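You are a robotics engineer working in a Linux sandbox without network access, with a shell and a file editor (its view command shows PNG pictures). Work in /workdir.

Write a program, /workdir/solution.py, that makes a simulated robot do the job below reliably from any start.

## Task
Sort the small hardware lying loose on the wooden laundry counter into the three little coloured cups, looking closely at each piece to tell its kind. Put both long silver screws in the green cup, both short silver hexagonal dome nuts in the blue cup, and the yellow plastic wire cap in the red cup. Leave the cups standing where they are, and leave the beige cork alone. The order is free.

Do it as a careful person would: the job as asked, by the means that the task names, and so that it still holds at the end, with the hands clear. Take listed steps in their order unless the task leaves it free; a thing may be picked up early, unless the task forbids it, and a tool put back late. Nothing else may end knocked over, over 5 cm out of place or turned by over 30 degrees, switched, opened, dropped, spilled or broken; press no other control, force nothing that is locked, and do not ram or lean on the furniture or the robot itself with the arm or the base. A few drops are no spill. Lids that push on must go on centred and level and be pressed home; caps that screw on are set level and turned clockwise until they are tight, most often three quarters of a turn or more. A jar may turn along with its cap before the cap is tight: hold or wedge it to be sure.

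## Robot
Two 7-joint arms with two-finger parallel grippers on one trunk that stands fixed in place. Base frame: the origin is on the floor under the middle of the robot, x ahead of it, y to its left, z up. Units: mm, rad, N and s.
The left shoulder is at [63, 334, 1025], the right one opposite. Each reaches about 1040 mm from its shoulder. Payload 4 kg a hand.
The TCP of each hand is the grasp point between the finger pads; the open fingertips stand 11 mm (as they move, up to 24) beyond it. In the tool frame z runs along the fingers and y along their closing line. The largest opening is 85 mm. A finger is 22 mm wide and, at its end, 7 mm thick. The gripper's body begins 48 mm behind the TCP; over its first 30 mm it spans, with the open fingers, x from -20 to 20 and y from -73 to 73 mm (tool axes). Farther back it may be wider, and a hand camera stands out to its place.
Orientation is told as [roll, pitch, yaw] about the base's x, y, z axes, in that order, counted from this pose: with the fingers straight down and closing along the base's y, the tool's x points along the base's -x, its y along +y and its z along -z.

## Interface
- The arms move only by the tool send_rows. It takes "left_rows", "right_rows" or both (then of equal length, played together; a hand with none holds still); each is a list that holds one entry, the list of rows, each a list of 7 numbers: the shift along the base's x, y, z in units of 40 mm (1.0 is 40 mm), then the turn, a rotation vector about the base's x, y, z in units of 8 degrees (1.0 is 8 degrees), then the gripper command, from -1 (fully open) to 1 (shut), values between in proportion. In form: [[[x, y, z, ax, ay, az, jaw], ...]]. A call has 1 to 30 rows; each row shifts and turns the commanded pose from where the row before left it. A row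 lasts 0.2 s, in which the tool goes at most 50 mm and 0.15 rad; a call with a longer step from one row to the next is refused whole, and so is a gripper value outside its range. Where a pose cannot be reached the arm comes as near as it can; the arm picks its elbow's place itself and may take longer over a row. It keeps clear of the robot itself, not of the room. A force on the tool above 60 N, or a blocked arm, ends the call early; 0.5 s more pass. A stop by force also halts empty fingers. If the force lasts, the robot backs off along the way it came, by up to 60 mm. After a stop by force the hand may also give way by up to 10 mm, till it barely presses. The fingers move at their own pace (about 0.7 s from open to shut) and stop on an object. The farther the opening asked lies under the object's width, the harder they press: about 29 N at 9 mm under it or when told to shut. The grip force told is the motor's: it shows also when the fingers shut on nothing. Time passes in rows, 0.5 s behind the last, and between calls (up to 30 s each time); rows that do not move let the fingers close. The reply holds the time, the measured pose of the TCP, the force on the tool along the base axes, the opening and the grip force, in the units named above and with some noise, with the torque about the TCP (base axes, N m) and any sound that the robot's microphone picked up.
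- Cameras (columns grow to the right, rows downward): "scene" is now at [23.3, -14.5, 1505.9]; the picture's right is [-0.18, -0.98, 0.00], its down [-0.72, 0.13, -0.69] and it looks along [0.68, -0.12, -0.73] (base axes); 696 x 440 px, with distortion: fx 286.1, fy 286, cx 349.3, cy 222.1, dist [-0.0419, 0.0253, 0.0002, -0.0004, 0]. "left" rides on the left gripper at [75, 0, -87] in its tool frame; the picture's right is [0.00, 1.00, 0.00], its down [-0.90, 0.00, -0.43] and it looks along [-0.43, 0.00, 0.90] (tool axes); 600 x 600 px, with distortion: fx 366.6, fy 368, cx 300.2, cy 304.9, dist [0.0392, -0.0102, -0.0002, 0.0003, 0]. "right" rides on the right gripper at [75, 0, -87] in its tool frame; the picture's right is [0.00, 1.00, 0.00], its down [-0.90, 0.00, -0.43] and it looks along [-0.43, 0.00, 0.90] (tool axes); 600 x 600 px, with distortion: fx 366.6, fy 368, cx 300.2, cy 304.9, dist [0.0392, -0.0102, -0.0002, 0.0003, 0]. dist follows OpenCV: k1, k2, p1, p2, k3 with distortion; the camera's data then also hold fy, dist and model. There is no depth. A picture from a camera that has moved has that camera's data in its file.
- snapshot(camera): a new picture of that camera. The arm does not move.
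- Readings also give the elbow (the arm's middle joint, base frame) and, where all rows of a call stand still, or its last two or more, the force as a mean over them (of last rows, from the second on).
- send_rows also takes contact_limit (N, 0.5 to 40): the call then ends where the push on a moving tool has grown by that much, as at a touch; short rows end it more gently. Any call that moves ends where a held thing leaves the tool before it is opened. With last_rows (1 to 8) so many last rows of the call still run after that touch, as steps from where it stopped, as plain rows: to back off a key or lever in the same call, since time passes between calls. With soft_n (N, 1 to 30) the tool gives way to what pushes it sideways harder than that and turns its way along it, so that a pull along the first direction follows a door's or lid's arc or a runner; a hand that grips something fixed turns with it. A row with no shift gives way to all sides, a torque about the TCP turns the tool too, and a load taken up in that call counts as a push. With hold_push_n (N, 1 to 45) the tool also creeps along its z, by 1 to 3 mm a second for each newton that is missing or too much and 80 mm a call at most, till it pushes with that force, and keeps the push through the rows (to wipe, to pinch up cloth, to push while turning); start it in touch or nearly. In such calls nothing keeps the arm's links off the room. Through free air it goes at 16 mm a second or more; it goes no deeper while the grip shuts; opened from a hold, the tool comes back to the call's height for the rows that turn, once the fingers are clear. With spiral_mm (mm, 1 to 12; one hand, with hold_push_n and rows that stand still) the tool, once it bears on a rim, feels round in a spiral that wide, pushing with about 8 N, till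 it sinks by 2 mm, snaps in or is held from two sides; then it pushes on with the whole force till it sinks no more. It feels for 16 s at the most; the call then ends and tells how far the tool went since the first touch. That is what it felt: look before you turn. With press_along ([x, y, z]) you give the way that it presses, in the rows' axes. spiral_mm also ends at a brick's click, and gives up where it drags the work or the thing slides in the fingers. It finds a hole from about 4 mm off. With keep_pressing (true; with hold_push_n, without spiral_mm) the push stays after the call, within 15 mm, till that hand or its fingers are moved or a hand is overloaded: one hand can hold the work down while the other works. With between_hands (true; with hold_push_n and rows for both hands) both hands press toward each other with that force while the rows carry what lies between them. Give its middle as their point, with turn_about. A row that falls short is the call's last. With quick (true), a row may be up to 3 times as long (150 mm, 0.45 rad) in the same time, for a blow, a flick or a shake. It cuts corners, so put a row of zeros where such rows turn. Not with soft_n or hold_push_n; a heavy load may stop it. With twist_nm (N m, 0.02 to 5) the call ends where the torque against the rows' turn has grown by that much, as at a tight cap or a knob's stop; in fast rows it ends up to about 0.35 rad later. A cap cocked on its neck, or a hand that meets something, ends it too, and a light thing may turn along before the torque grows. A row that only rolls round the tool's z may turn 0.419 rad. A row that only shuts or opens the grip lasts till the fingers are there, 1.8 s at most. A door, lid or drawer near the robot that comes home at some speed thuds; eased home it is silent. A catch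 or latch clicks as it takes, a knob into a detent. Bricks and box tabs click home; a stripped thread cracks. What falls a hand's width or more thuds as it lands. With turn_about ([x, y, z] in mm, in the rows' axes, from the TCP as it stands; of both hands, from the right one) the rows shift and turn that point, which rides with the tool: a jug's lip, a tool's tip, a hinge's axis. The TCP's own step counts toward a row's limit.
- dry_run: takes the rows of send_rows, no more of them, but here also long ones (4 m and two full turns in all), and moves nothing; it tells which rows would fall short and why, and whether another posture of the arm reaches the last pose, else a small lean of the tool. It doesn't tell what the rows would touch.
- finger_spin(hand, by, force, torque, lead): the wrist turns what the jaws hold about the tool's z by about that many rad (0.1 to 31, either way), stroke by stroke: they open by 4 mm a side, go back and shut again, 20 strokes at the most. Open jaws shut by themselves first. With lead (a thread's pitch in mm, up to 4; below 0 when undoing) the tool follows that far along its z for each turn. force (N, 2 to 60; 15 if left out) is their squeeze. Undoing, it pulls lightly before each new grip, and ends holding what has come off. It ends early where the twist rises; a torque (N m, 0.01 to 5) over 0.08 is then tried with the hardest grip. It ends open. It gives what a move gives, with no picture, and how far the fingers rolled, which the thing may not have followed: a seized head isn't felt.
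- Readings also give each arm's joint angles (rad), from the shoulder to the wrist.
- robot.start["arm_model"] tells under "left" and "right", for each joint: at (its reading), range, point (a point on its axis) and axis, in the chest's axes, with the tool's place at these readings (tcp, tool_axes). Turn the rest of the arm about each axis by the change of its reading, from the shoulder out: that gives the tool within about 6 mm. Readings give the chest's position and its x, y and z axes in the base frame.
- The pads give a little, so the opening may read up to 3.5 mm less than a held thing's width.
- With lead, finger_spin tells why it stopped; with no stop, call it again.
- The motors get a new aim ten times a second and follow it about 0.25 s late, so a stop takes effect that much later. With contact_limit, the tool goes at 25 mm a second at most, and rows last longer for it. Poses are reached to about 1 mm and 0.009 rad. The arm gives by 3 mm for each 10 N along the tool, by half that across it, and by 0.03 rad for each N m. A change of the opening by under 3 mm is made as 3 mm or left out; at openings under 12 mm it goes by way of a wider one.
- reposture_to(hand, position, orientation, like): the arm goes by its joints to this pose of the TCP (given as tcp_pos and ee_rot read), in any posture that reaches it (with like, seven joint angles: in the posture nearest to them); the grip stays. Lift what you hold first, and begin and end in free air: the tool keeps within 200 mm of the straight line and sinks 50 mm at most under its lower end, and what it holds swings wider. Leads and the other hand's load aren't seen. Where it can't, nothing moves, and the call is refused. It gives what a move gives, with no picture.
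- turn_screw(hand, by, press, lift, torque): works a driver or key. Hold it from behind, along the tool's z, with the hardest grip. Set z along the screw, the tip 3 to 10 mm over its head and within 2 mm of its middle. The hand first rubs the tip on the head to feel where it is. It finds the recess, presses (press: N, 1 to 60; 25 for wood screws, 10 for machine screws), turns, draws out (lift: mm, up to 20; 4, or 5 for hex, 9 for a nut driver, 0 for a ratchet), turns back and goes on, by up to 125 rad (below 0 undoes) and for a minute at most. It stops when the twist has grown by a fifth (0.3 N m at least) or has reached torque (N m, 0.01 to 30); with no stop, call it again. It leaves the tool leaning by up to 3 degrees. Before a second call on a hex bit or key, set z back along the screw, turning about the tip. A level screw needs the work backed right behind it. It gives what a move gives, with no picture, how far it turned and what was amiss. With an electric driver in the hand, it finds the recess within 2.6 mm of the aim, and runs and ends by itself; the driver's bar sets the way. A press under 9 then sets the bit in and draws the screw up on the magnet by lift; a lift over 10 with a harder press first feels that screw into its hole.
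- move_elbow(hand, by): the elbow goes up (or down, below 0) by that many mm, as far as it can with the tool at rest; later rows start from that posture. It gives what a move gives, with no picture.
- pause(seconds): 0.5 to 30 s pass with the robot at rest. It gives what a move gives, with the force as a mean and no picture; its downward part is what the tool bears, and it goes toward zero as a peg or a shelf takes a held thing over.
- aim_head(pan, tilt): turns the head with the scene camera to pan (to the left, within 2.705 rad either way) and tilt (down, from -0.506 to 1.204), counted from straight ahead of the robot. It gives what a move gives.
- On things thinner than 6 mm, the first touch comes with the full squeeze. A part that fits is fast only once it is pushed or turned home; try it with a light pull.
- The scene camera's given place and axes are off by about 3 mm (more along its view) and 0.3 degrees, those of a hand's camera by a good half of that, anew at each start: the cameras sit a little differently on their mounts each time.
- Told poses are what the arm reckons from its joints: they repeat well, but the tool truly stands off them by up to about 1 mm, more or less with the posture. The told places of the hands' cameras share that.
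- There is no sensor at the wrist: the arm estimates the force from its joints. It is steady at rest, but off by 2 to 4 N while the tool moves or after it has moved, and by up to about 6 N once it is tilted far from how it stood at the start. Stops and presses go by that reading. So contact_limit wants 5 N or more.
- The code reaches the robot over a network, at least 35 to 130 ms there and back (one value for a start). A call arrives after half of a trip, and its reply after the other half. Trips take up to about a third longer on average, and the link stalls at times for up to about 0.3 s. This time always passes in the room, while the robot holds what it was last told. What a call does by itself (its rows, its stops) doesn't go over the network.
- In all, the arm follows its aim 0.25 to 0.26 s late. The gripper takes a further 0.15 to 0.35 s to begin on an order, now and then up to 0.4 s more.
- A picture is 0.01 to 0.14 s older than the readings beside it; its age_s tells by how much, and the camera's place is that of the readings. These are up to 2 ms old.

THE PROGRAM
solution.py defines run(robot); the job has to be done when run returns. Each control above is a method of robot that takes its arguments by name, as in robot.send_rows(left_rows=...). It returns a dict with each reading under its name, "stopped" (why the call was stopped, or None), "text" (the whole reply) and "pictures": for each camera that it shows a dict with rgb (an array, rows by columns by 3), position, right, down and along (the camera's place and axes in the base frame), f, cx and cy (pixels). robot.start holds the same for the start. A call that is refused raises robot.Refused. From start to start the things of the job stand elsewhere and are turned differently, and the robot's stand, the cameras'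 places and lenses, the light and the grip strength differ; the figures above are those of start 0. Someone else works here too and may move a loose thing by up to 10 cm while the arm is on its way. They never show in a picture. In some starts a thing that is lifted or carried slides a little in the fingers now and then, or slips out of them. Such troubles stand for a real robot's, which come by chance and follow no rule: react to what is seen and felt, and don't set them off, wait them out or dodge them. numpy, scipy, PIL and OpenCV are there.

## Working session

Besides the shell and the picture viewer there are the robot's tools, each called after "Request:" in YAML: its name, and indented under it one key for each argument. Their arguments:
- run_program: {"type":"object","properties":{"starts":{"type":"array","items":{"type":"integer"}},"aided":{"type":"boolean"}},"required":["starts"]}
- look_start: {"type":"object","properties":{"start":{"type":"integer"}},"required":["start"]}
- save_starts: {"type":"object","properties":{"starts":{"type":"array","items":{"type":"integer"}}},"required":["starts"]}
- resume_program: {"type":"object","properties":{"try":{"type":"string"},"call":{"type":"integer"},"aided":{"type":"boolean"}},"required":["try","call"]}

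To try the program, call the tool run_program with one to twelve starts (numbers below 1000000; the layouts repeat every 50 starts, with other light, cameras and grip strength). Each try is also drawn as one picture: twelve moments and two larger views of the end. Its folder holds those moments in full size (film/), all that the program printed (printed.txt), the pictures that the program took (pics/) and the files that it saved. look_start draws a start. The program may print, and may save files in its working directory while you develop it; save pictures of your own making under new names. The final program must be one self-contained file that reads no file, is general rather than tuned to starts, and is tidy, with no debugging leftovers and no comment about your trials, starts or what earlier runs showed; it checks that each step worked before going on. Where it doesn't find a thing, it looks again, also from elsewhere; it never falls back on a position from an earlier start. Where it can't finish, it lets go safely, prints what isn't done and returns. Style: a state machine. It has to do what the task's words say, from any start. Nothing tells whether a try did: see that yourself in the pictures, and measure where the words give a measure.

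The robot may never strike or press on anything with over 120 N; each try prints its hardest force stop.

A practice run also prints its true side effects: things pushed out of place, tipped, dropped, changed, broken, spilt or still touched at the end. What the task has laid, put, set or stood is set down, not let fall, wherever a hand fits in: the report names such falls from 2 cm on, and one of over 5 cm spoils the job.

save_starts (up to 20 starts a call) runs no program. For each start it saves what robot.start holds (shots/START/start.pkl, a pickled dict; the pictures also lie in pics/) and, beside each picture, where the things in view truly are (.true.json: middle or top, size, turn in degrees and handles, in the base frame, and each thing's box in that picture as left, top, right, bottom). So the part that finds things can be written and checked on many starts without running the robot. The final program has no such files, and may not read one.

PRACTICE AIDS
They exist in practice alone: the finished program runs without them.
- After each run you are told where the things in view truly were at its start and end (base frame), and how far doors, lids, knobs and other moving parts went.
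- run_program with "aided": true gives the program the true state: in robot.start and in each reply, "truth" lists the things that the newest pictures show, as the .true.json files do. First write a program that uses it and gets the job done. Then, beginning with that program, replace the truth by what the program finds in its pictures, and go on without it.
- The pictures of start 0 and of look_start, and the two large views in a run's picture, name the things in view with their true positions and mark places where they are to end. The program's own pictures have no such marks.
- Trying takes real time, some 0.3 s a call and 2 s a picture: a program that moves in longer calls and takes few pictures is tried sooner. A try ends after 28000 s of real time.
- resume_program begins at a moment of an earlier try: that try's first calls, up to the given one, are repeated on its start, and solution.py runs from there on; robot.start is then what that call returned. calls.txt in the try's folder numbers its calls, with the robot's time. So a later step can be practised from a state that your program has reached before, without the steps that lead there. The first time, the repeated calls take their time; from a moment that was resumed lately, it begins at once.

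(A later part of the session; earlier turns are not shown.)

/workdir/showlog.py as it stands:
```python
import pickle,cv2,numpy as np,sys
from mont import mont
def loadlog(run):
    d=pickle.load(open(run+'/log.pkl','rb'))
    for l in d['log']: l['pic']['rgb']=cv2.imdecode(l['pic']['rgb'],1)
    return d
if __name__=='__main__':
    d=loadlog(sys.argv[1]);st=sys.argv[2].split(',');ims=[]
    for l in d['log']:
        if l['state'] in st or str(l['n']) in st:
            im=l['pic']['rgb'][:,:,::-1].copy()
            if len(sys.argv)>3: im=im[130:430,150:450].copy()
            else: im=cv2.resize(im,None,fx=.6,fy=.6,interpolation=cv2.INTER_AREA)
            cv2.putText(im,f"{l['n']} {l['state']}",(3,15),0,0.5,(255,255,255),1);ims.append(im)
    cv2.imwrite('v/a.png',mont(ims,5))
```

View /workdir/v/a.png

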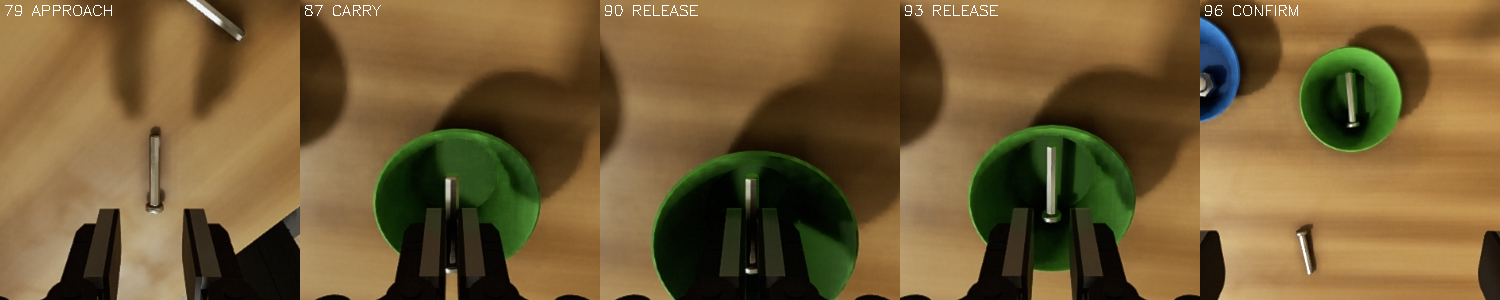

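Request:
run_program:
  starts: [110,111,112,113,114,116,117,118,119,120]
  aided: true

```text
start 110: the program ran to its end; ended at 253 s after 150 calls; force stops 0; side effects: none; picture: runs/030_start110/film.png
truly, at the start (base frame, mm): wood screw middle [730.0, -236.0, 903.0], turned 109.0 degrees; muffin cup middle [491.0, -133.0, 916.0], turned -128.0 degrees; wood screw middle [588.0, -80.0, 903.0], turned 75.0 degrees; cap nut middle [719.0, -271.0, 906.0], turned 164.0 degrees; muffin cup middle [730.0, -106.0, 916.0], turned -164.0 degrees; cap nut middle [586.0, 255.0, 906.0], turned 9.0 degrees; wire cap middle [559.0, 169.0, 911.0], turned -44.0 degrees; muffin cup middle [617.0, 92.0, 916.0], turned -98.0 degrees; nuts drawer middle [349.0, -622.0, 1162.0], slid to 0.0 (shut 0.0, open 100.0); empty root soda can middle [560.0, -510.0, 961.0], turned 120.0 degrees; shelf pins drawer middle [349.0, -622.0, 1229.0], slid to 0.0 (shut 0.0, open 100.0); cork middle [660.0, 251.0, 915.0], turned 90.0 degrees
truly, at the end (base frame, mm): wood screw middle [493.0, -131.0, 917.0], turned 114.0 degrees; muffin cup middle [491.0, -133.0, 916.0], turned -128.0 degrees; wood screw middle [492.0, -132.0, 911.0], turned 116.0 degrees; cap nut middle [742.0, -104.0, 912.0], turned 103.0 degrees; muffin cup middle [730.0, -106.0, 916.0], turned -164.0 degrees; cap nut middle [725.0, -106.0, 910.0], turned -6.0 degrees; wire cap middle [619.0, 95.0, 915.0], turned -72.0 degrees; muffin cup middle [617.0, 92.0, 916.0], turned -97.0 degrees; shelf pin middle [315.0, -600.0, 1217.0], turned 176.0 degrees; cap nut middle [315.0, -600.0, 1155.0], turned -177.0 degrees; door bumper middle [264.0, -600.0, 1153.0], turned 177.0 degrees; felt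 pad middle [383.0, -600.0, 1283.0], turned 178.0 degrees; shelf pins drawer middle [349.0, -622.0, 1229.0], slid to 0.0 (shut 0.0, open 100.0); nuts drawer middle [349.0, -622.0, 1162.0], slid to 0.0 (shut 0.0, open 100.0); wire caps drawer middle [230.0, -622.0, 1229.0], slid to 0.0 (shut 0.0, open 100.0); felt pads drawer middle [349.0, -622.0, 1295.0], slid to 0.0 (shut 0.0, open 100.0)
truly, parts that move: nuts drawer slides from 0 (shut) to 100 (open) mm: 0 at the start, 0 to 0 on the way, 0 at the end; shelf pins drawer slides from 0 (shut) to 100 (open) mm: 0 at the start, 0 to 0 on the way, 0 at the end; wednesday morning slider slides from 0 (shut) to 42 (open) mm: 0 at the start, 0 to 0 on the way, 0 at the end; wire caps drawer slides from 0 (shut) to 100 (open) mm: 0 at the start, 0 to 0 on the way, 0 at the end; felt pads drawer slides from 0 (shut) to 100 (open) mm: 0 at the start, 0 to 0 on the way, 0 at the end; bumpers drawer slides from 0 (shut) to 100 (open) mm: 0 at the start, 0 to 0 on the way, 0 at the end; left minus contact slides from 0 (shut) to 4 (open) mm: -0 at the start, -0 to -0 on the way, -0 at the end; right minus contact slides from 0 (shut) to 4 (open) mm: -0 at the start, -0 to -0 on the way, -0 at the end

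start 111: the program ran to its end; ended at 261 s after 148 calls; force stops 0; side effects: none; picture: runs/030_start111/film.png
truly, at the start (base frame, mm): wood screw middle [469.0, -26.0, 903.0], turned -48.0 degrees; muffin cup middle [839.0, -135.0, 916.0], turned 127.0 degrees; wood screw middle [649.0, 161.0, 903.0], turned 35.0 degrees; cap nut middle [590.0, -220.0, 906.0], turned 103.0 degrees; muffin cup middle [838.0, 8.0, 916.0], turned 145.0 degrees; cap nut middle [488.0, 120.0, 906.0], turned -34.0 degrees; wire cap middle [721.0, -66.0, 911.0], turned -26.0 degrees; muffin cup middle [603.0, 38.0, 916.0], turned -130.0 degrees; cork middle [660.0, 229.0, 915.0], turned 90.0 degrees
truly, at the end (base frame, mm): wood screw middle [837.0, -134.0, 914.0], turned 116.0 degrees; muffin cup middle [841.0, -136.0, 916.0], turned 130.0 degrees; wood screw middle [849.0, -140.0, 918.0], turned 69.0 degrees; cap nut middle [837.0, -6.0, 914.0], turned 152.0 degrees; muffin cup middle [838.0, 8.0, 916.0], turned 145.0 degrees; cap nut middle [846.0, 9.0, 910.0], turned -81.0 degrees; wire cap middle [604.0, 39.0, 915.0], turned -10.0 degrees; muffin cup middle [603.0, 38.0, 916.0], turned -130.0 degrees; cap nut middle [315.0, -600.0, 1155.0], turned -177.0 degrees; felt pad middle [383.0, -600.0, 1283.0], turned 178.0 degrees; shelf pins drawer middle [349.0, -623.0, 1229.0], slid to 0.0 (shut 0.0, open 100.0); nuts drawer middle [349.0, -623.0, 1162.0], slid to 0.0 (shut 0.0, open 100.0); felt pads drawer middle [349.0, -623.0, 1295.0], slid to 0.0 (shut 0.0, open 100.0); bumpers drawer middle [230.0, -623.0, 1162.0], slid to 0.0 (shut 0.0, open 100.0); screws drawer middle [349.0, -623.0, 1362.0], slid to 0.0 (shut 0.0, open 100.0); magnets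 drawer middle [111.0, -623.0, 1162.0], slid to 0.0 (shut 0.0, open 100.0)
truly, parts that move: shelf pins drawer slides from 0 (shut) to 100 (open) mm: 0 at the start, 0 to 0 on the way, 0 at the end; nuts drawer slides from 0 (shut) to 100 (open) mm: 0 at the start, 0 to 0 on the way, 0 at the end; wire caps drawer slides from 0 (shut) to 100 (open) mm: 0 at the start, 0 to 0 on the way, 0 at the end; bumpers drawer slides from 0 (shut) to 100 (open) mm: 0 at the start, 0 to 0 on the way, 0 at the end; wednesday morning slider slides from 0 (shut) to 42 (open) mm: 0 at the start, 0 to 0 on the way, 0 at the end; felt pads drawer slides from 0 (shut) to 100 (open) mm: 0 at the start, 0 to 0 on the way, 0 at the end; screws drawer slides from 0 (shut) to 100 (open) mm: 0 at the start, 0 to 0 on the way, 0 at the end; left minus contact slides from 0 (shut) to 4 (open) mm: -0 at the start, -0 to -0 on the way, -0 at the end

start 112: the program ran to its end; ended at 236 s after 142 calls; force stops 0; side effects: none; picture: runs/030_start112/film.png
truly, at the start (base frame, mm): wood screw middle [705.0, -451.0, 903.0], turned -45.0 degrees; muffin cup middle [771.0, -298.0, 916.0], turned -44.0 degrees; wood screw middle [626.0, -380.0, 903.0], turned 41.0 degrees; cap nut middle [612.0, -487.0, 906.0], turned -31.0 degrees; muffin cup middle [702.0, -128.0, 916.0], turned 37.0 degrees; cap nut middle [528.0, -132.0, 906.0], turned 42.0 degrees; wire cap middle [466.0, -193.0, 911.0], turned -7.0 degrees; muffin cup middle [639.0, -36.0, 916.0], turned -84.0 degrees; empty root soda can middle [510.0, -560.0, 961.0], turned 120.0 degrees; shelf pin middle [333.0, -650.0, 1217.0], turned 177.0 degrees; nuts drawer middle [299.0, -673.0, 1162.0],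 slid to 0.0 (shut 0.0, open 100.0); empty lime fizz can middle [510.0, -650.0, 961.0], turned 90.0 degrees; shelf pins drawer middle [299.0, -673.0, 1229.0], slid to 0.0 (shut 0.0, open 100.0); bumpers drawer middle [180.0, -673.0, 1162.0], slid to 0.0 (shut 0.0, open 100.0); spare drawer knob middle [214.0, -650.0, 1292.0], turned 175.0 degrees; cork middle [610.0, 55.0, 915.0], turned 90.0 degrees
truly, at the end (base frame, mm): muffin cup middle [771.0, -298.0, 916.0], turned -44.0 degrees; cap nut middle [713.0, -121.0, 913.0], turned -62.0 degrees; muffin cup middle [703.0, -128.0, 916.0], turned 35.0 degrees; cap nut middle [700.0, -130.0, 910.0], turned 44.0 degrees; wire cap middle [641.0, -35.0, 915.0], turned 0.0 degrees; muffin cup middle [639.0, -36.0, 916.0], turned -84.0 degrees; nuts drawer middle [299.0, -673.0, 1162.0], slid to 0.0 (shut 0.0, open 100.0); empty root soda can middle [510.0, -560.0, 961.0], turned 120.0 degrees; empty lime fizz can middle [510.0, -650.0, 961.0], turned 90.0 degrees
truly, parts that move: nuts drawer slides from 0 (shut) to 100 (open) mm: 0 at the start, 0 to 0 on the way, 0 at the end; shelf pins drawer slides from 0 (shut) to 100 (open) mm: 0 at the start, 0 to 0 on the way, 0 at the end; bumpers drawer slides from 0 (shut) to 100 (open) mm: 0 at the start, 0 to 0 on the way, 0 at the end; friday morning slider slides from 0 (shut) to 42 (open) mm: 0 at the start, 0 to 0 on the way, 0 at the end; left minus contact slides from 0 (shut) to 4 (open) mm: -0 at the start, -0 to -0 on the way, -0 at the end; right minus contact slides from 0 (shut) to 4 (open) mm: -0 at the start, -0 to -0 on the way, -0 at the end; peg drawer slides from 0 (shut) to 450 (open) mm: 0 at the start, 0 to 0 on the way, 0 at the end; iron heat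 dial turns from 0 (shut) to 270 (open) degrees: 0 at the start, 0 to 0 on the way, 0 at the end

start 113: the program ran to its end; ended at 257 s after 146 calls; force stops 0; side effects: none; picture: runs/030_start113/film.png
truly, at the start (base frame, mm): wood screw middle [546.0, -320.0, 903.0], turned 94.0 degrees; muffin cup middle [794.0, -262.0, 916.0], turned -117.0 degrees; wood screw middle [482.0, 78.0, 903.0], turned 3.0 degrees; cap nut middle [752.0, -339.0, 906.0], turned 13.0 degrees; muffin cup middle [717.0, -142.0, 916.0], turned -119.0 degrees; cap nut middle [627.0, 126.0, 906.0], turned -178.0 degrees; wire cap middle [483.0, 163.0, 911.0], turned 147.0 degrees; muffin cup middle [548.0, -30.0, 916.0], turned -85.0 degrees; empty root soda can middle [560.0, -510.0, 961.0], turned 120.0 degrees; cork middle [617.0, 180.0, 915.0], turned 90.0 degrees; empty lime fizz can middle [560.0, -600.0, 961.0], turned 90.0 degrees
truly, at the end (base frame, mm): muffin cup middle [794.0, -262.0, 916.0], turned -117.0 degrees; wood screw middle [794.0, -262.0, 907.0], turned -88.0 degrees; muffin cup middle [717.0, -142.0, 916.0], turned -119.0 degrees; cap nut middle [705.0, -140.0, 913.0], turned 163.0 degrees; wire cap middle [548.0, -31.0, 915.0], turned 153.0 degrees; muffin cup middle [548.0, -30.0, 916.0], turned -85.0 degrees; cap nut middle [315.0, -600.0, 1155.0], turned -177.0 degrees; shelf pin middle [383.0, -600.0, 1217.0], turned 177.0 degrees; shelf pins drawer middle [349.0, -622.0, 1229.0], slid to 0.0 (shut 0.0, open 100.0); nuts drawer middle [349.0, -622.0, 1162.0], slid to 0.0 (shut 0.0, open 100.0); felt pads drawer middle [349.0, -622.0, 1295.0], slid to 0.0 (shut 0.0, open 100.0); bumpers drawer middle [230.0, -622.0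, 1162.0], slid to 0.0 (shut 0.0, open 100.0); magnets drawer middle [112.0, -623.0, 1162.0], slid to 0.0 (shut 0.0, open 100.0); empty root soda can middle [560.0, -510.0, 961.0], turned 120.0 degrees; wednesday morning slider middle [272.0, -681.0, 935.0], slid to 0.0 (shut 0.0, open 42.0); empty lime fizz can middle [560.0, -600.0, 961.0], turned 90.0 degrees
truly, parts that move: shelf pins drawer slides from 0 (shut) to 100 (open) mm: 0 at the start, 0 to 0 on the way, 0 at the end; nuts drawer slides from 0 (shut) to 100 (open) mm: 0 at the start, 0 to 0 on the way, 0 at the end; felt pads drawer slides from 0 (shut) to 100 (open) mm: 0 at the start, 0 to 0 on the way, 0 at the end; bumpers drawer slides from 0 (shut) to 100 (open) mm: 0 at the start, 0 to 0 on the way, 0 at the end; left minus contact slides from 0 (shut) to 4 (open) mm: -0 at the start, -0 to -0 on the way, -0 at the end; right minus contact slides from 0 (shut) to 4 (open) mm: -0 at the start, -0 to -0 on the way, -0 at the end; peg drawer slides from 0 (shut) to 450 (open) mm: 0 at the start, 0 to 0 on the way, 0 at the end; iron heat dial turns from 0 (shut) to 270 (open) degrees: 0 at the start, 0 to 0 on the way, 0 at the end

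start 114: the program ran to its end; ended at 246 s after 146 calls; force stops 0; side effects: none; picture: runs/030_start114/film.png
truly, at the start (base frame, mm): wood screw middle [563.0, -118.0, 903.0], turned 58.0 degrees; muffin cup middle [644.0, -251.0, 916.0], turned -101.0 degrees; wood screw middle [531.0, 30.0, 903.0], turned -110.0 degrees; cap nut middle [507.0, -372.0, 906.0], turned -94.0 degrees; muffin cup middle [824.0, -199.0, 916.0], turned -132.0 degrees; cap nut middle [749.0, 29.0, 906.0], turned -138.0 degrees; wire cap middle [493.0, -50.0, 911.0], turned -82.0 degrees; muffin cup middle [692.0, -47.0, 916.0], turned 126.0 degrees; cap nut middle [315.0, -600.0, 1155.0], turned -177.0 degrees; shelf pin middle [383.0, -600.0, 1217.0], turned 177.0 degrees; shelf pin middle [315.0, -600.0, 1217.0], turned 176.0 degrees; empty root soda can middle [560.0, -510.0, 961.0], turned 120.0 degrees; nuts drawer middle [349.0, -623.0, 1162.0], slid to 0.0 (shut 0.0, open 100.0); felt pad middle [383.0, -600.0, 1283.0], turned 178.0 degrees; felt pad middle [315.0, -600.0, 1283.0], turned 177.0 degrees; shelf pins drawer middle [349.0, -623.0, 1229.0], slid to 0.0 (shut 0.0, open 100.0)
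truly, at the end (base frame, mm): wood screw middle [645.0, -255.0, 912.0], turned 102.0 degrees; muffin cup middle [644.0, -251.0, 916.0], turned -101.0 degrees; wood screw middle [644.0, -250.0, 907.0], turned -73.0 degrees; muffin cup middle [824.0, -199.0, 916.0], turned -132.0 degrees; cap nut middle [828.0, -203.0, 910.0], turned -125.0 degrees; wire cap middle [695.0, -46.0, 915.0], turned -86.0 degrees; muffin cup middle [692.0, -47.0, 916.0], turned 126.0 degrees; shelf pins drawer middle [349.0, -623.0, 1229.0], slid to 0.0 (shut 0.0, open 100.0); nuts drawer middle [349.0, -623.0, 1162.0], slid to 0.0 (shut 0.0, open 100.0); felt pads drawer middle [349.0, -623.0, 1295.0], slid to 0.0 (shut 0.0, open 100.0); magnets drawer middle [111.0, -623.0, 1162.0], slid to 0.0 (shut 0.0, open 100.0); empty root soda can middle [560.0, -510.0, 961.0], turned 120.0 degrees; wednesday morning slider middle [272.0, -681.0, 935.0], slid to 0.0 (shut 0.0, open 42.0); empty lime fizz can middle [560.0, -600.0, 961.0], turned 90.0 degrees
truly, parts that move: nuts drawer slides from 0 (shut) to 100 (open) mm: 0 at the start, 0 to 0 on the way, 0 at the end; shelf pins drawer slides from 0 (shut) to 100 (open) mm: 0 at the start, 0 to 0 on the way, 0 at the end; felt pads drawer slides from 0 (shut) to 100 (open) mm: 0 at the start, 0 to 0 on the way, 0 at the end; wednesday morning slider slides from 0 (shut) to 42 (open) mm: 0 at the start, 0 to 0 on the way, 0 at the end; left minus contact slides from 0 (shut) to 4 (open) mm: -0 at the start, -0 to -0 on the way, -0 at the end; right minus contact slides from 0 (shut) to 4 (open) mm: -0 at the start, -0 to -0 on the way, -0 at the end; peg drawer slides from 0 (shut) to 450 (open) mm: 0 at the start, 0 to 0 on the way, 0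 at the end; iron heat dial turns from 0 (shut) to 270 (open) degrees: 0 at the start, 0 to 0 on the way, 0 at the end

start 116: the program ran to its end; ended at 245 s after 146 calls; force stops 0; side effects: none; picture: runs/030_start116/film.png
truly, at the start (base frame, mm): wood screw middle [476.0, -319.0, 903.0], turned -74.0 degrees; muffin cup middle [813.0, -344.0, 916.0], turned -146.0 degrees; wood screw middle [551.0, -292.0, 903.0], turned 51.0 degrees; cap nut middle [587.0, -255.0, 906.0], turned 95.0 degrees; muffin cup middle [688.0, -211.0, 916.0], turned 152.0 degrees; cap nut middle [474.0, 156.0, 906.0], turned 135.0 degrees; wire cap middle [495.0, 46.0, 911.0], turned 10.0 degrees; muffin cup middle [587.0, -83.0, 916.0], turned -108.0 degrees; cork middle [607.0, 130.0, 915.0], turned 90.0 degrees; empty root soda can middle [560.0, -560.0, 961.0], turned 120.0 degrees
truly, at the end (base frame, mm): muffin cup middle [813.0, -344.0, 916.0], turned -146.0 degrees; cap nut middle [701.0, -209.0, 912.0], turned 90.0 degrees; muffin cup middle [688.0, -211.0, 916.0], turned 151.0 degrees; cap nut middle [684.0, -212.0, 910.0], turned 101.0 degrees; wire cap middle [588.0, -82.0, 915.0], turned -21.0 degrees; muffin cup middle [587.0, -83.0, 916.0], turned -108.0 degrees; shelf pins drawer middle [349.0, -672.0, 1229.0], slid to 0.0 (shut 0.0, open 100.0); nuts drawer middle [349.0, -672.0, 1162.0], slid to 0.0 (shut 0.0, open 100.0); empty root soda can middle [560.0, -560.0, 961.0], turned 120.0 degrees
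truly, parts that move: shelf pins drawer slides from 0 (shut) to 100 (open) mm: 0 at the start, 0 to 0 on the way, 0 at the end; nuts drawer slides from 0 (shut) to 100 (open) mm: 0 at the start, 0 to 0 on the way, 0 at the end; left minus contact slides from 0 (shut) to 4 (open) mm: -0 at the start, -0 to -0 on the way, -0 at the end; right minus contact slides from 0 (shut) to 4 (open) mm: -0 at the start, -0 to -0 on the way, -0 at the end; peg drawer slides from 0 (shut) to 450 (open) mm: 0 at the start, 0 to 0 on the way, 0 at the end; iron heat dial turns from 0 (shut) to 270 (open) degrees: 0 at the start, 0 to 0 on the way, 0 at the end; tumble dryer start button slides from 0 (shut) to 2 (open) mm: -0 at the start, -0 to -0 on the way, -0 at the end; tumble dryer power button slides from 0 (shut) to 2 (open) mm: -0 at the start, -0 to -0 on the way, -0 at the end

start 117: the program ran to its end; ended at 242 s after 146 calls; force stops 0; side effects: none; picture: runs/030_start117/film.png
truly, at the start (base frame, mm): wood screw middle [624.0, -350.0, 903.0], turned 54.0 degrees; muffin cup middle [686.0, -278.0, 916.0], turned -15.0 degrees; wood screw middle [604.0, -225.0, 903.0], turned 163.0 degrees; cap nut middle [604.0, -153.0, 906.0], turned 120.0 degrees; muffin cup middle [829.0, -133.0, 916.0], turned 58.0 degrees; cap nut middle [569.0, 216.0, 906.0], turned -95.0 degrees; wire cap middle [697.0, -71.0, 911.0], turned -139.0 degrees; muffin cup middle [663.0, 33.0, 916.0], turned -109.0 degrees; empty root soda can middle [560.0, -510.0, 961.0], turned 120.0 degrees; cork middle [628.0, 180.0, 915.0], turned 90.0 degrees
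truly, at the end (base frame, mm): muffin cup middle [686.0, -278.0, 916.0], turned -15.0 degrees; cap nut middle [841.0, -135.0, 914.0], turned 39.0 degrees; muffin cup middle [829.0, -133.0, 916.0], turned 58.0 degrees; cap nut middle [830.0, -128.0, 910.0], turned -152.0 degrees; wire cap middle [665.0, 37.0, 915.0], turned -139.0 degrees; muffin cup middle [663.0, 33.0, 916.0], turned -109.0 degrees; shelf pin middle [383.0, -600.0, 1217.0], turned 177.0 degrees; shelf pins drawer middle [349.0, -622.0, 1229.0], slid to 0.0 (shut 0.0, open 100.0); nuts drawer middle [349.0, -622.0, 1162.0], slid to 0.0 (shut 0.0, open 100.0); felt pads drawer middle [349.0, -622.0, 1295.0], slid to 0.0 (shut 0.0, open 100.0); bumpers drawer middle [230.0, -622.0, 1162.0], slid to 0.0 (shut 0.0, open 100.0); magnets drawer middle [112.0, -623.0, 1162.0], slid to 0.0 (shut 0.0, open 100.0); empty root soda can middle [560.0, -510.0, 961.0], turned 120.0 degrees; wednesday morning slider middle [272.0, -681.0, 935.0], slid to 0.0 (shut 0.0, open 42.0); empty lime fizz can middle [560.0, -600.0, 961.0], turned 90.0 degrees; tuesday evening slider middle [170.0, -681.0, 967.0], slid to 0.0 (shut 0.0, open 42.0)
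truly, parts that move: shelf pins drawer slides from 0 (shut) to 100 (open) mm: 0 at the start, 0 to 0 on the way, 0 at the end; nuts drawer slides from 0 (shut) to 100 (open) mm: 0 at the start, 0 to 0 on the way, 0 at the end; felt pads drawer slides from 0 (shut) to 100 (open) mm: 0 at the start, 0 to 0 on the way, 0 at the end; bumpers drawer slides from 0 (shut) to 100 (open) mm: 0 at the start, 0 to 0 on the way, 0 at the end; wednesday morning slider slides from 0 (shut) to 42 (open) mm: 0 at the start, 0 to 0 on the way, 0 at the end; left minus contact slides from 0 (shut) to 4 (open) mm: -0 at the start, -0 to -0 on the way, -0 at the end; right minus contact slides from 0 (shut) to 4 (open) mm: -0 at the start, -0 to -0 on the way, -0 at the end; peg drawer slides from 0 (shut) to 450 (open) mm: 0 at the start, 0 to 0 on the way, 0 at the end

start 118: the program ran to its end; ended at 220 s after 142 calls; force stops 0; side effects: none; picture: runs/030_start118/film.png
truly, at the start (base frame, mm): wood screw middle [490.0, -237.0, 903.0], turned 49.0 degrees; muffin cup middle [635.0, -208.0, 916.0], turned -170.0 degrees; wood screw middle [537.0, -170.0, 903.0], turned 83.0 degrees; cap nut middle [451.0, -171.0, 906.0], turned -137.0 degrees; muffin cup middle [668.0, -33.0, 916.0], turned 25.0 degrees; cap nut middle [598.0, -105.0, 906.0], turned 143.0 degrees; wire cap middle [449.0, -206.0, 911.0], turned 152.0 degrees; muffin cup middle [651.0, 95.0, 916.0], turned -163.0 degrees; cork middle [610.0, 184.0, 915.0], turned 90.0 degrees; empty root soda can middle [510.0, -560.0, 961.0], turned 120.0 degrees; cap nut middle [265.0, -650.0, 1155.0], turned -177.0 degrees; nuts drawer middle [299.0, -673.0, 1162.0], slid to 0.0 (shut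 0.0, open 100.0); shelf pins drawer middle [299.0, -673.0, 1229.0], slid to 0.0 (shut 0.0, open 100.0); felt pads drawer middle [299.0, -673.0, 1295.0], slid to 0.0 (shut 0.0, open 100.0)
truly, at the end (base frame, mm): wood screw middle [631.0, -204.0, 911.0], turned 125.0 degrees; muffin cup middle [635.0, -208.0, 916.0], turned -170.0 degrees; wood screw middle [636.0, -207.0, 907.0], turned 99.0 degrees; cap nut middle [680.0, -27.0, 913.0], turned 121.0 degrees; muffin cup middle [668.0, -33.0, 916.0], turned 25.0 degrees; cap nut middle [665.0, -34.0, 910.0], turned 176.0 degrees; wire cap middle [655.0, 99.0, 915.0], turned -154.0 degrees; muffin cup middle [651.0, 95.0, 916.0], turned -163.0 degrees; nuts drawer middle [299.0, -673.0, 1162.0], slid to 0.0 (shut 0.0, open 100.0); empty root soda can middle [510.0, -560.0, 961.0], turned 120.0 degrees; empty lime fizz can middle [510.0, -650.0, 961.0], turned 90.0 degrees
truly, parts that move: nuts drawer slides from 0 (shut) to 100 (open) mm: 0 at the start, 0 to 0 on the way, 0 at the end; shelf pins drawer slides from 0 (shut) to 100 (open) mm: 0 at the start, 0 to 0 on the way, 0 at the end; felt pads drawer slides from 0 (shut) to 100 (open) mm: 0 at the start, 0 to 0 on the way, 0 at the end; bumpers drawer slides from 0 (shut) to 100 (open) mm: 0 at the start, 0 to 0 on the way, 0 at the end; friday morning slider slides from 0 (shut) to 42 (open) mm: 0 at the start, 0 to 0 on the way, 0 at the end; saturday morning slider slides from 0 (shut) to 42 (open) mm: 0 at the start, 0 to 0 on the way, 0 at the end; left minus contact slides from 0 (shut) to 4 (open) mm: -0 at the start, -0 to -0 on the way, -0 at the end; right minus contact slides from 0 (shut) to 4 (open) mm: -0 at the start, -0 to -0 on the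 way, -0 at the end

start 119: the program ran to its end; ended at 296 s after 170 calls; force stops 0; side effects: none; picture: runs/030_start119/film.png
truly, at the start (base frame, mm): wood screw middle [765.0, -422.0, 903.0], turned 70.0 degrees; muffin cup middle [811.0, -197.0, 916.0], turned -57.0 degrees; wood screw middle [710.0, 39.0, 903.0], turned -65.0 degrees; cap nut middle [844.0, -391.0, 906.0], turned 178.0 degrees; muffin cup middle [932.0, -159.0, 916.0], turned -23.0 degrees; cap nut middle [802.0, -127.0, 906.0], turned 10.0 degrees; wire cap middle [767.0, 114.0, 911.0], turned -81.0 degrees; muffin cup middle [824.0, 16.0, 916.0], turned -69.0 degrees; nuts drawer middle [399.0, -622.0, 1162.0], slid to 0.0 (shut 0.0, open 100.0); felt pad middle [433.0, -600.0, 1283.0], turned 178.0 degrees; shelf pins drawer middle [399.0, -622.0, 1229.0], slid to 0.0 (shut 0.0, open 100.0); empty root soda can middle [610.0, -510.0, 961.0], turned 120.0 degrees; door bumper middle [246.0, -600.0, 1153.0], turned 178.0 degrees; spare drawer knob middle [314.0, -600.0, 1292.0], turned 175.0 degrees; wire cap middle [246.0, -600.0, 1226.0], turned -179.0 degrees; felt pad middle [399.0, -618.0, 1283.0], turned 179.0 degrees
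truly, at the end (base frame, mm): muffin cup middle [811.0, -197.0, 916.0], turned -57.0 degrees; wood screw middle [811.0, -197.0, 907.0], turned -86.0 degrees; muffin cup middle [932.0, -159.0, 916.0], turned -23.0 degrees; wire cap middle [832.0, 14.0, 915.0], turned -85.0 degrees; muffin cup middle [824.0, 16.0, 916.0], turned -69.0 degrees; spare drawer knob middle [314.0, -600.0, 1292.0], turned 175.0 degrees; door bumper middle [246.0, -600.0, 1153.0], turned 178.0 degrees; felt pad middle [365.0, -600.0, 1283.0], turned 177.0 degrees; wire caps drawer middle [280.0, -622.0, 1229.0], slid to 0.0 (shut 0.0, open 100.0); bumpers drawer middle [280.0, -622.0, 1162.0], slid to 0.0 (shut 0.0, open 100.0); knobs drawer middle [280.0, -622.0, 1295.0], slid to 0.0 (shut 0.0, open 100.0); shelf pins drawer middle [399.0, -622.0, 1229.0], slid to 0.0 (shut 0.0, open 100.0); felt pad middle [399.0, -618.0, 1283.0], turned 179.0 degrees; nuts drawer middle [399.0, -622.0, 1162.0], slid to 0.0 (shut 0.0, open 100.0); felt pads drawer middle [399.0, -622.0, 1295.0], slid to 0.0 (shut 0.0, open 100.0); magnets drawer middle [162.0, -622.0, 1162.0], slid to 0.0 (shut 0.0, open 100.0)
truly, parts that move: nuts drawer slides from 0 (shut) to 100 (open) mm: 0 at the start, 0 to 0 on the way, 0 at the end; shelf pins drawer slides from 0 (shut) to 100 (open) mm: 0 at the start, 0 to 0 on the way, 0 at the end; wire caps drawer slides from 0 (shut) to 100 (open) mm: 0 at the start, 0 to 0 on the way, 0 at the end; bumpers drawer slides from 0 (shut) to 100 (open) mm: 0 at the start, 0 to 0 on the way, 0 at the end; knobs drawer slides from 0 (shut) to 100 (open) mm: 0 at the start, 0 to 0 on the way, 0 at the end; felt pads drawer slides from 0 (shut) to 100 (open) mm: 0 at the start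, 0 to 0 on the way, 0 at the end; left minus contact slides from 0 (shut) to 4 (open) mm: -0 at the start, -0 to -0 on the way, -0 at the end; right minus contact slides from 0 (shut) to 4 (open) mm: -0 at the start, -0 to -0 on the way, -0 at the end

start 120: the program ran to its end; ended at 263 s after 150 calls; force stops 0; side effects: none; picture: runs/030_start120/film.png
truly, at the start (base frame, mm): wood screw middle [544.0, -244.0, 903.0], turned -12.0 degrees; muffin cup middle [753.0, -172.0, 916.0], turned 99.0 degrees; wood screw middle [702.0, -50.0, 903.0], turned 69.0 degrees; cap nut middle [745.0, -262.0, 906.0], turned -179.0 degrees; muffin cup middle [774.0, -77.0, 916.0], turned 87.0 degrees; cap nut middle [605.0, 161.0, 906.0], turned -37.0 degrees; wire cap middle [529.0, 118.0, 911.0], turned -87.0 degrees; muffin cup middle [674.0, 117.0, 916.0], turned -55.0 degrees; empty root soda can middle [560.0, -510.0, 961.0], turned 120.0 degrees; cork middle [660.0, 224.0, 915.0], turned 90.0 degrees; shelf pin middle [383.0, -600.0, 1217.0], turned 177.0 degrees; nuts drawer middle [349.0, -623.0, 1162.0], slid to 0.0 (shut 0.0, open 100.0); shelf pins drawer middle [349.0, -623.0, 1229.0], slid to 0.0 (shut 0.0, open 100.0)
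truly, at the end (base frame, mm): muffin cup middle [753.0, -172.0, 916.0], turned 98.0 degrees; wood screw middle [753.0, -170.0, 910.0], turned 106.0 degrees; cap nut middle [785.0, -83.0, 911.0], turned 55.0 degrees; muffin cup middle [775.0, -77.0, 916.0], turned 88.0 degrees; cap nut middle [773.0, -73.0, 910.0], turned -100.0 degrees; wire cap middle [676.0, 117.0, 915.0], turned -83.0 degrees; muffin cup middle [674.0, 117.0, 916.0], turned -55.0 degrees; cap nut middle [315.0, -600.0, 1155.0], turned -177.0 degrees; shelf pin middle [383.0, -600.0, 1217.0], turned 177.0 degrees; shelf pins drawer middle [349.0, -623.0, 1229.0], slid to 0.0 (shut 0.0, open 100.0); nuts drawer middle [349.0, -623.0, 1162.0], slid to 0.0 (shut 0.0, open 100.0); felt pads drawer middle [349.0, -623.0, 1295.0], slid to 0.0 (shut 0.0, open 100.0); bumpers drawer middle [230.0, -623.0, 1162.0], slid to 0.0 (shut 0.0, open 100.0); magnets drawer middle [111.0, -623.0, 1162.0], slid to 0.0 (shut 0.0, open 100.0); empty root soda can middle [560.0, -510.0, 961.0], turned 120.0 degrees; wednesday morning slider middle [272.0, -681.0, 935.0], slid to 0.0 (shut 0.0, open 42.0)
truly, parts that move: nuts drawer slides from 0 (shut) to 100 (open) mm: 0 at the start, 0 to 0 on the way, 0 at the end; shelf pins drawer slides from 0 (shut) to 100 (open) mm: 0 at the start, 0 to 0 on the way, 0 at the end; felt pads drawer slides from 0 (shut) to 100 (open) mm: 0 at the start, 0 to 0 on the way, 0 at the end; bumpers drawer slides from 0 (shut) to 100 (open) mm: 0 at the start, 0 to 0 on the way, 0 at the end; wednesday morning slider slides from 0 (shut) to 42 (open) mm: 0 at the start, 0 to 0 on the way, 0 at the end; left minus contact slides from 0 (shut) to 4 (open) mm: -0 at the start, -0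 to -0 on the way, -0 at the end; right minus contact slides from 0 (shut) to 4 (open) mm: -0 at the start, -0 to -0 on the way, -0 at the end; peg drawer slides from 0 (shut) to 450 (open) mm: 0 at the start, 0 to 0 on the way, 0 at the end
```

```bash
cd /workdir && python3 chk.py 'runs/030*' 2>&1 | tail -60
```

```text
== 030_start110 falls [14.3, 12.4, 13.6, 14.0, 18.2] tries 5 search 0 carry 5 setdown 0 norefine 0 areas ['204', '78', '178', '205', '360']
     in cups [[('nut', 12, 12), ('nut', 5, 10)], [('cap', 3, 15)], [('screw', 2, 17), ('screw', 1, 11)]]
== 030_start111 falls [19.0, 16.6, 16.1, 12.4, 18.9] tries 5 search 0 carry 5 setdown 0 norefine 1 areas ['131', '221', '268', '80', '368']
     moved 93 RELEASE muffin cup [ 841. -136.  916.] 0 by 2.0
     in cups [[('screw', 4, 14), ('screw', 8, 18)], [('nut', 14, 14), ('nut', 8, 10)], [('cap', 1, 15)]]
== 030_start112 falls [16.0, 13.6, 16.5, 12.6, 16.1] tries 5 search 0 carry 5 setdown 0 norefine 0 areas ['225', '99', '225', '272', '373']
     in cups [[('nut', 12, 13), ('nut', 3, 10)], [('cap', 2, 15)], [('screw', 3, 13), ('screw', 7, 13)]]
== 030_start113 falls [12.1, 16.0, 12.2, 15.7, 16.7] tries 5 search 0 carry 5 setdown 0 norefine 1 areas ['116', '139', '191', '340', '384']
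     in cups [[('cap', 1, 15)], [('nut', 6, 10), ('nut', 12, 13)], [('screw', 4, 13), ('screw', 0, 7)]]
== 030_start114 falls [15.5, 11.2, 12.6, 12.8, 18.5] tries 5 search 0 carry 5 setdown 0 norefine 0 areas ['232', '166', '103', '289', '322']
     in cups [[('nut', 12, 11), ('nut', 5, 10)], [('screw', 4, 12), ('screw', 1, 7)], [('cap', 3, 15)]]
== 030_start116 falls [17.7, 13.5, 17.4, 15.9, 14.1] tries 5 search 0 carry 5 setdown 0 norefine 0 areas ['213', '105', '333', '185', '267']
     in cups [[('nut', 13, 12), ('nut', 4, 10)], [('cap', 1, 15)], [('screw', 5, 13), ('screw', 3, 13)]]
== 030_start117 falls [16.6, 12.6, 18.9, 13.3, 12.2] tries 5 search 0 carry 5 setdown 0 norefine 0 areas ['211', '100', '301', '115', '279']
     in cups [[('nut', 12, 14), ('nut', 5, 10)], [('cap', 4, 15)], [('screw', 7, 11), ('screw', 1, 7)]]
== 030_start118 falls [15.2, 11.2, 16.8, 14.5, 14.3] tries 5 search 0 carry 5 setdown 0 norefine 0 areas ['218', '154', '402', '80', '265']
     in cups [[('nut', 13, 13), ('nut', 3, 10)], [('screw', 5, 11), ('screw', 1, 7)], [('cap', 5, 15)]]
== 030_start119 falls [14.1, 12.1, 17.6, 15.3, 17.7] tries 6 search 0 carry 5 setdown 0 norefine 0 areas ['111', '190', '233', '356', '368']
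     grasp: stopped in row 3 (right hand): the held thing left the tool; the commanded pose is now the measured one
       #117 send t208.1 r [826.9, -387.5, 955.0] w0.0 stopped in row 3 (right hand): the held thing left the tool; the commanded pose is now the measured one 
     in cups [[('cap', 8, 15)], [('screw', 6, 12), ('screw', 0, 7)]]
== 030_start120 falls [16.8, 12.5, 14.8, 12.1, 16.8] tries 5 search 0 carry 5 setdown 0 norefine 0 areas ['208', '103', '128', '251', '317']
     in cups [[('nut', 11, 11), ('nut', 4, 10)], [('cap', 2, 15)], [('screw', 1, 17), ('screw', 2, 10)]]
```

```bash
cd /workdir && cat build.sh && wc -l src/*.py && cat src/1_head.py src/2_arms.py
```

```text
cd /workdir/src
cat 1_head.py <(printf '\n\n') 2_arms.py 3_sight.py 4_room.py 5_job.py 9_dev.py | cat -s > /dev/null
python3 - "$1" <<'P'
import sys,re
final=sys.argv[1]=='final'
parts=[open(f).read().strip('\n') for f in ['1_head.py','2_arms.py','3_sight.py','4_room.py','5_job.py']+([] if final else ['9_dev.py'])]
s='\n\n\n'.join(parts)+'\n'
if final: s=''.join(l for l in s.splitlines(True) if not l.rstrip().endswith('# DEV'))
open('../solution.py','w').write(s)
P
cd ..; python3 -c "import solution"; wc -l solution.py
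  169 src/1_head.py
   77 src/2_arms.py
  308 src/3_sight.py
  258 src/4_room.py
  424 src/5_job.py
   60 src/9_dev.py
 1296 total
"""Sort two screws, two dome nuts and a wire cap from the counter into three coloured cups.

Lengths are in mm and angles in rad, in the robot's base frame. A hand's pose is the vector
[x, y, z, heading, lean x, lean y]: the point between the fingertips, the direction in which
the hand's camera stands out, and how far the fingers point away from straight down.
"""
from dataclasses import dataclass
from enum import Enum, auto
from itertools import product

import cv2
import numpy as np
from scipy.spatial.transform import Rotation


@dataclass(frozen=True)
class Kind:
    """A kind of hardware: where it belongs, its size and how it is gripped."""
    cup: str
    count: int
    length: float
    width: float
    height: float
    opening: float      # of the fingers on the way down
    held: tuple         # range of openings that mean it is well in the fingers
    tip_gap: float      # fingertips above the counter when they shut
    roll: float         # sideways lean that a grip tolerates well
    spacing: float      # between two of them when they are let go, so that they do not stack


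KINDS = {
    "screw": Kind("green", 2, 37, 9, 7, 22, (2.0, 10.5), 0.6, 0.10, 0),
    "nut": Kind("blue", 2, 18, 18, 13, 31, (9.0, 21.0), 2.0, 0.16, 9),
    "cap": Kind("red", 1, 16, 14, 22, 29, (8.0, 24.0), 2.5, 0.16, 0),
}
CUPS = ("green", "blue", "red")

# The counter and what is on it; heights are counted from the counter's top.
TOP, TOP_THICKNESS = 900.0, 40.0
CUP_HEIGHT, CUP_FLOOR = 31.0, 4.0
CUP_RADIUS, CUP_FOOT = 33.0, 19.0
CUP_ROOM, CUP_FLARE = 14.0, 0.4         # safely free radius on its floor, and its growth with height
TIGHT = 54.0                            # nearer to a cup's middle, a piece leaves no room for a good grip
CORK_HEIGHT, CORK_RADIUS, CORK_FOOT = 30.0, 8.8, 11.0
CAN_HEIGHT = 121.0
LOW, TALL = 30.0, 130.0                 # small things; bulky things such as cans
SIDE_GAP, SIDE_HEIGHT = 30.0, 230.0     # the laundry basket and the wall beside the counter
SHELF_DEPTH, SHELF_HEIGHT = 230.0, 235.0    # what hangs from the back wall
CABINET, CABINET_HEIGHT = np.array([-35.0, 145.0]), 220.0    # drawers on the right wall, from the near corner
TRACE = 30.0                            # square mm in a cup that are too little to be a piece
CARRY, TRAVEL = 43.0, 145.0             # fingertips over the small things; over all things

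# The robot.
HANDS = ("left", "right")
SHOULDER = {"left": np.array([60.0, 330.0, 1025.0]), "right": np.array([60.0, -330.0, 1025.0])}
PARKED = {"left": np.array([310.0, 400.0, 1190.0, 0, 0, 0]),
          "right": np.array([310.0, -350.0, 1190.0, 0, 0, 0])}
GATE = {"left": np.array([460.0, 150.0, 1170.0, 0, 0.1, 0]),      # on the way from there
        "right": np.array([460.0, -280.0, 1170.0, 0, 0.1, 0])}
TIP = 24.0                              # nearly shut fingertips beyond the TCP
WRIST = 333.5                           # wrist joint behind the fingertips
FOREARM = 85.0                          # its half width
REACH = 724.0                           # shoulder to wrist joint, short of a straight arm
WIDE, EMPTY = 85.0, 2.0                 # openings of the fingers
HANDOVER = 60.0                         # the cost of a release above which the other hand takes over
LENS = np.array([75.0, 0.0, -87.0 - TIP])
LENS_AXES = np.array([[0, 1, 0], [-0.9026, 0, -0.4305], [-0.4305, 0, 0.9026]])
DOWN = np.diag([1.0, -1.0, -1.0])


@dataclass(eq=False)
class Thing:
    """Something seen on the counter; axis is the direction that the fingers should lie along."""
    name: str
    xy: np.ndarray
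    axis: float = 0.0
    period: float = 0.0     # the grip may be turned by multiples of this; 0 for any turn
    quality: float = 1.0
    dbg: tuple = ()  # DEV


@dataclass
class Contents:
    """What lies in a cup: the area that it takes up, and its middle from the cup's."""
    area: float
    middle: np.ndarray


class Hindered(Exception):
    """A step did not go as planned."""


def unit(angle):
    return np.stack([np.cos(angle), np.sin(angle)], axis=-1)


def bearing(vector):
    return np.arctan2(vector[..., 1], vector[..., 0])


def norm(vector):
    return np.linalg.norm(vector, axis=-1)


def wrap(angle, period=2 * np.pi):
    return (angle + period / 2) % period - period / 2


def nearest(things, xy, within):
    near = [thing for thing in things if norm(thing.xy - xy) < within]
    return min(near, key=lambda thing: norm(thing.xy - xy), default=None)


def excess(value, limit, scale):
    """A cost that is zero up to a limit and grows with the square of what lies beyond."""
    return (np.maximum(value - limit, 0) / scale) ** 2


def combinations(*choices):
    """One array per list of choices; together they run through every combination."""
    return [mesh.ravel() for mesh in np.meshgrid(*choices, indexing="ij")]


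def grid(low, high, step):
    spans = [np.arange(a, b + step / 2, step) for a, b in zip(low, high)]
    return np.stack(np.meshgrid(*spans, indexing="ij"), axis=-1)


def axes(poses):
    """The tool's axes, as columns, for one pose or many."""
    poses = np.asarray(poses, float)
    flat = poses.reshape(-1, 6)
    zero = np.zeros(len(flat))
    lean = Rotation.from_rotvec(np.c_[flat[:, 5], -flat[:, 4], zero])
    turn = Rotation.from_rotvec(np.c_[zero, zero, flat[:, 3]])
    return ((lean * turn).as_matrix() @ DOWN).reshape(poses.shape[:-1] + (3, 3))


def carried(poses, points):
    """Where points that ride with the tool lie at these poses."""
    return np.asarray(poses)[..., None, :3] + points @ np.swapaxes(axes(poses), -1, -2)


def wrist(poses):
    return poses[..., :3] - WRIST * axes(poses)[..., 2]


def shifted(pose, x=0.0, y=0.0, z=0.0):
    return pose + np.array([x, y, z, 0, 0, 0])


def withdrawn(poses, height):
    """The poses, drawn back along the fingers until they are so much higher."""
    poses = np.array(poses, float)
    along = axes(poses)[..., 2]
    poses[..., :3] += along * height / along[..., 2:]
    return poses


def at_height(poses, points, height):
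    """The poses, shifted so that the lowest of the tool's points is this high over the counter."""
    poses = np.array(poses, float)
    poses[..., 2] += TOP + height - carried(poses, points)[..., 2].min(axis=-1)
    return poses


def loosened(width):
    """The opening that lets a piece of this width go, and no more."""
    return max(width + 4.5, 13.0)
class Arms:
    """Moves the hands along straight lines and keeps the latest readings."""

    def __init__(self, robot):
        self.robot = robot
        self.now = robot.start
        self.asked = {hand: WIDE for hand in HANDS}
        self.aim = {hand: None for hand in HANDS}   # the commanded pose, where the hand is held off it
        self.twist_sign = {hand: np.sign(robot.start["arm_model"][hand]["axis"][6][2]) for hand in HANDS}

    def pose(self, hand):
        tool = Rotation.from_euler("xyz", self.now[hand + "_ee_rot"]).as_matrix() @ np.diag([-1, 1, -1])
        along = tool[:, 2]
        lean = unit(bearing(along)) * np.arctan2(norm(along[:2]), -along[2])
        upright = Rotation.from_rotvec([-lean[1], lean[0], 0]).apply(tool[:, 0])
        tip = self.now[hand + "_tcp_pos"] + TIP * along
        # The last joint is mid-range with the camera away from the shoulder; it tells the full turns.
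        rough = bearing(tip - SHOULDER[hand]) + self.twist_sign[hand] * self.now[hand + "_joint angles"][6]
        return np.r_[tip, rough + wrap(bearing(upright) - rough), lean]

    def opening(self, hand):
        return self.now[hand + "_gripper_width"]

    def rows(self, hand, waypoints, step):
        """Rows for send_rows that lead from the hand's pose through the waypoints."""
        poses = [self.pose(hand) if self.aim[hand] is None else self.aim[hand]]
        self.aim[hand] = None
        for goal in waypoints:
            change = goal - poses[-1]
            count = max(norm(change[:3]) / step, (abs(change[3]) + norm(change[4:])) / 0.14, 1)
            poses.extend(np.linspace(poses[-1], goal, int(np.ceil(count)) + 1)[1:])
        tools = axes(poses)
        shifts = np.diff(np.array(poses)[:, :3] - TIP * tools[:, :, 2], axis=0) / 40
        turns = Rotation.from_matrix(tools[1:] @ tools[:-1].transpose(0, 2, 1)).as_rotvec()
        jaw = np.full(len(shifts), 1 - 2 * self.asked[hand] / WIDE)
        return np.c_[shifts, turns / np.radians(8), jaw].tolist()

    def send(self, hand, rows, **options):
        """Plays the rows; returns why they were stopped, if they were."""
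        for first in range(0, len(rows), 30):
            self.now = self.robot.send_rows(**{hand + "_rows": [rows[first:first + 30]]}, **options)
            if self.now["stopped"]:
                return self.now["stopped"]
        return None

    def move(self, hand, *waypoints, opening=None, step=42.0, **options):
        """Moves through free air, and checks that the hand arrived."""
        if opening is not None:
            self.asked[hand] = opening
        stopped = self.send(hand, self.rows(hand, waypoints, step), **options)
        miss = self.pose(hand) - waypoints[-1]
        if stopped or norm(miss[:3]) > 5 or norm(miss[3:]) > 0.06:
            raise Hindered(stopped or f"the {hand} hand fell {norm(miss[:3]):.0f} mm short")

    def fold(self, hand):
        """Goes to the parking place by the joints, into the posture with the elbow up."""
        place = PARKED[hand][:3] + [0, 0, TIP]
        swing = self.twist_sign[hand] * bearing(place - SHOULDER[hand])
        self.now = self.robot.reposture_to(hand=hand, position=place.tolist(), orientation=[0, 0, np.pi],
                                           like=[swing, -0.1, 0, 1.42, 0, 1.82, -swing])
        if self.now["stopped"]:
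            raise Hindered(self.now["stopped"])

    def feel(self, hand, goal, step):
        """Moves gently towards the goal; returns whether a touch ended the move."""
        stopped = self.send(hand, self.rows(hand, [goal], step), contact_limit=5.5)
        if not stopped and norm(self.pose(hand)[:3] - goal[:3]) > 1.5:
            self.aim[hand] = goal
        return bool(stopped)

    def grip(self, hand, opening):
        """Drives the fingers to this opening with the hand at rest; returns the opening reached."""
        self.asked[hand] = opening
        self.send(hand, [[0, 0, 0, 0, 0, 0, 1 - 2 * opening / WIDE]])
        return self.opening(hand)
```

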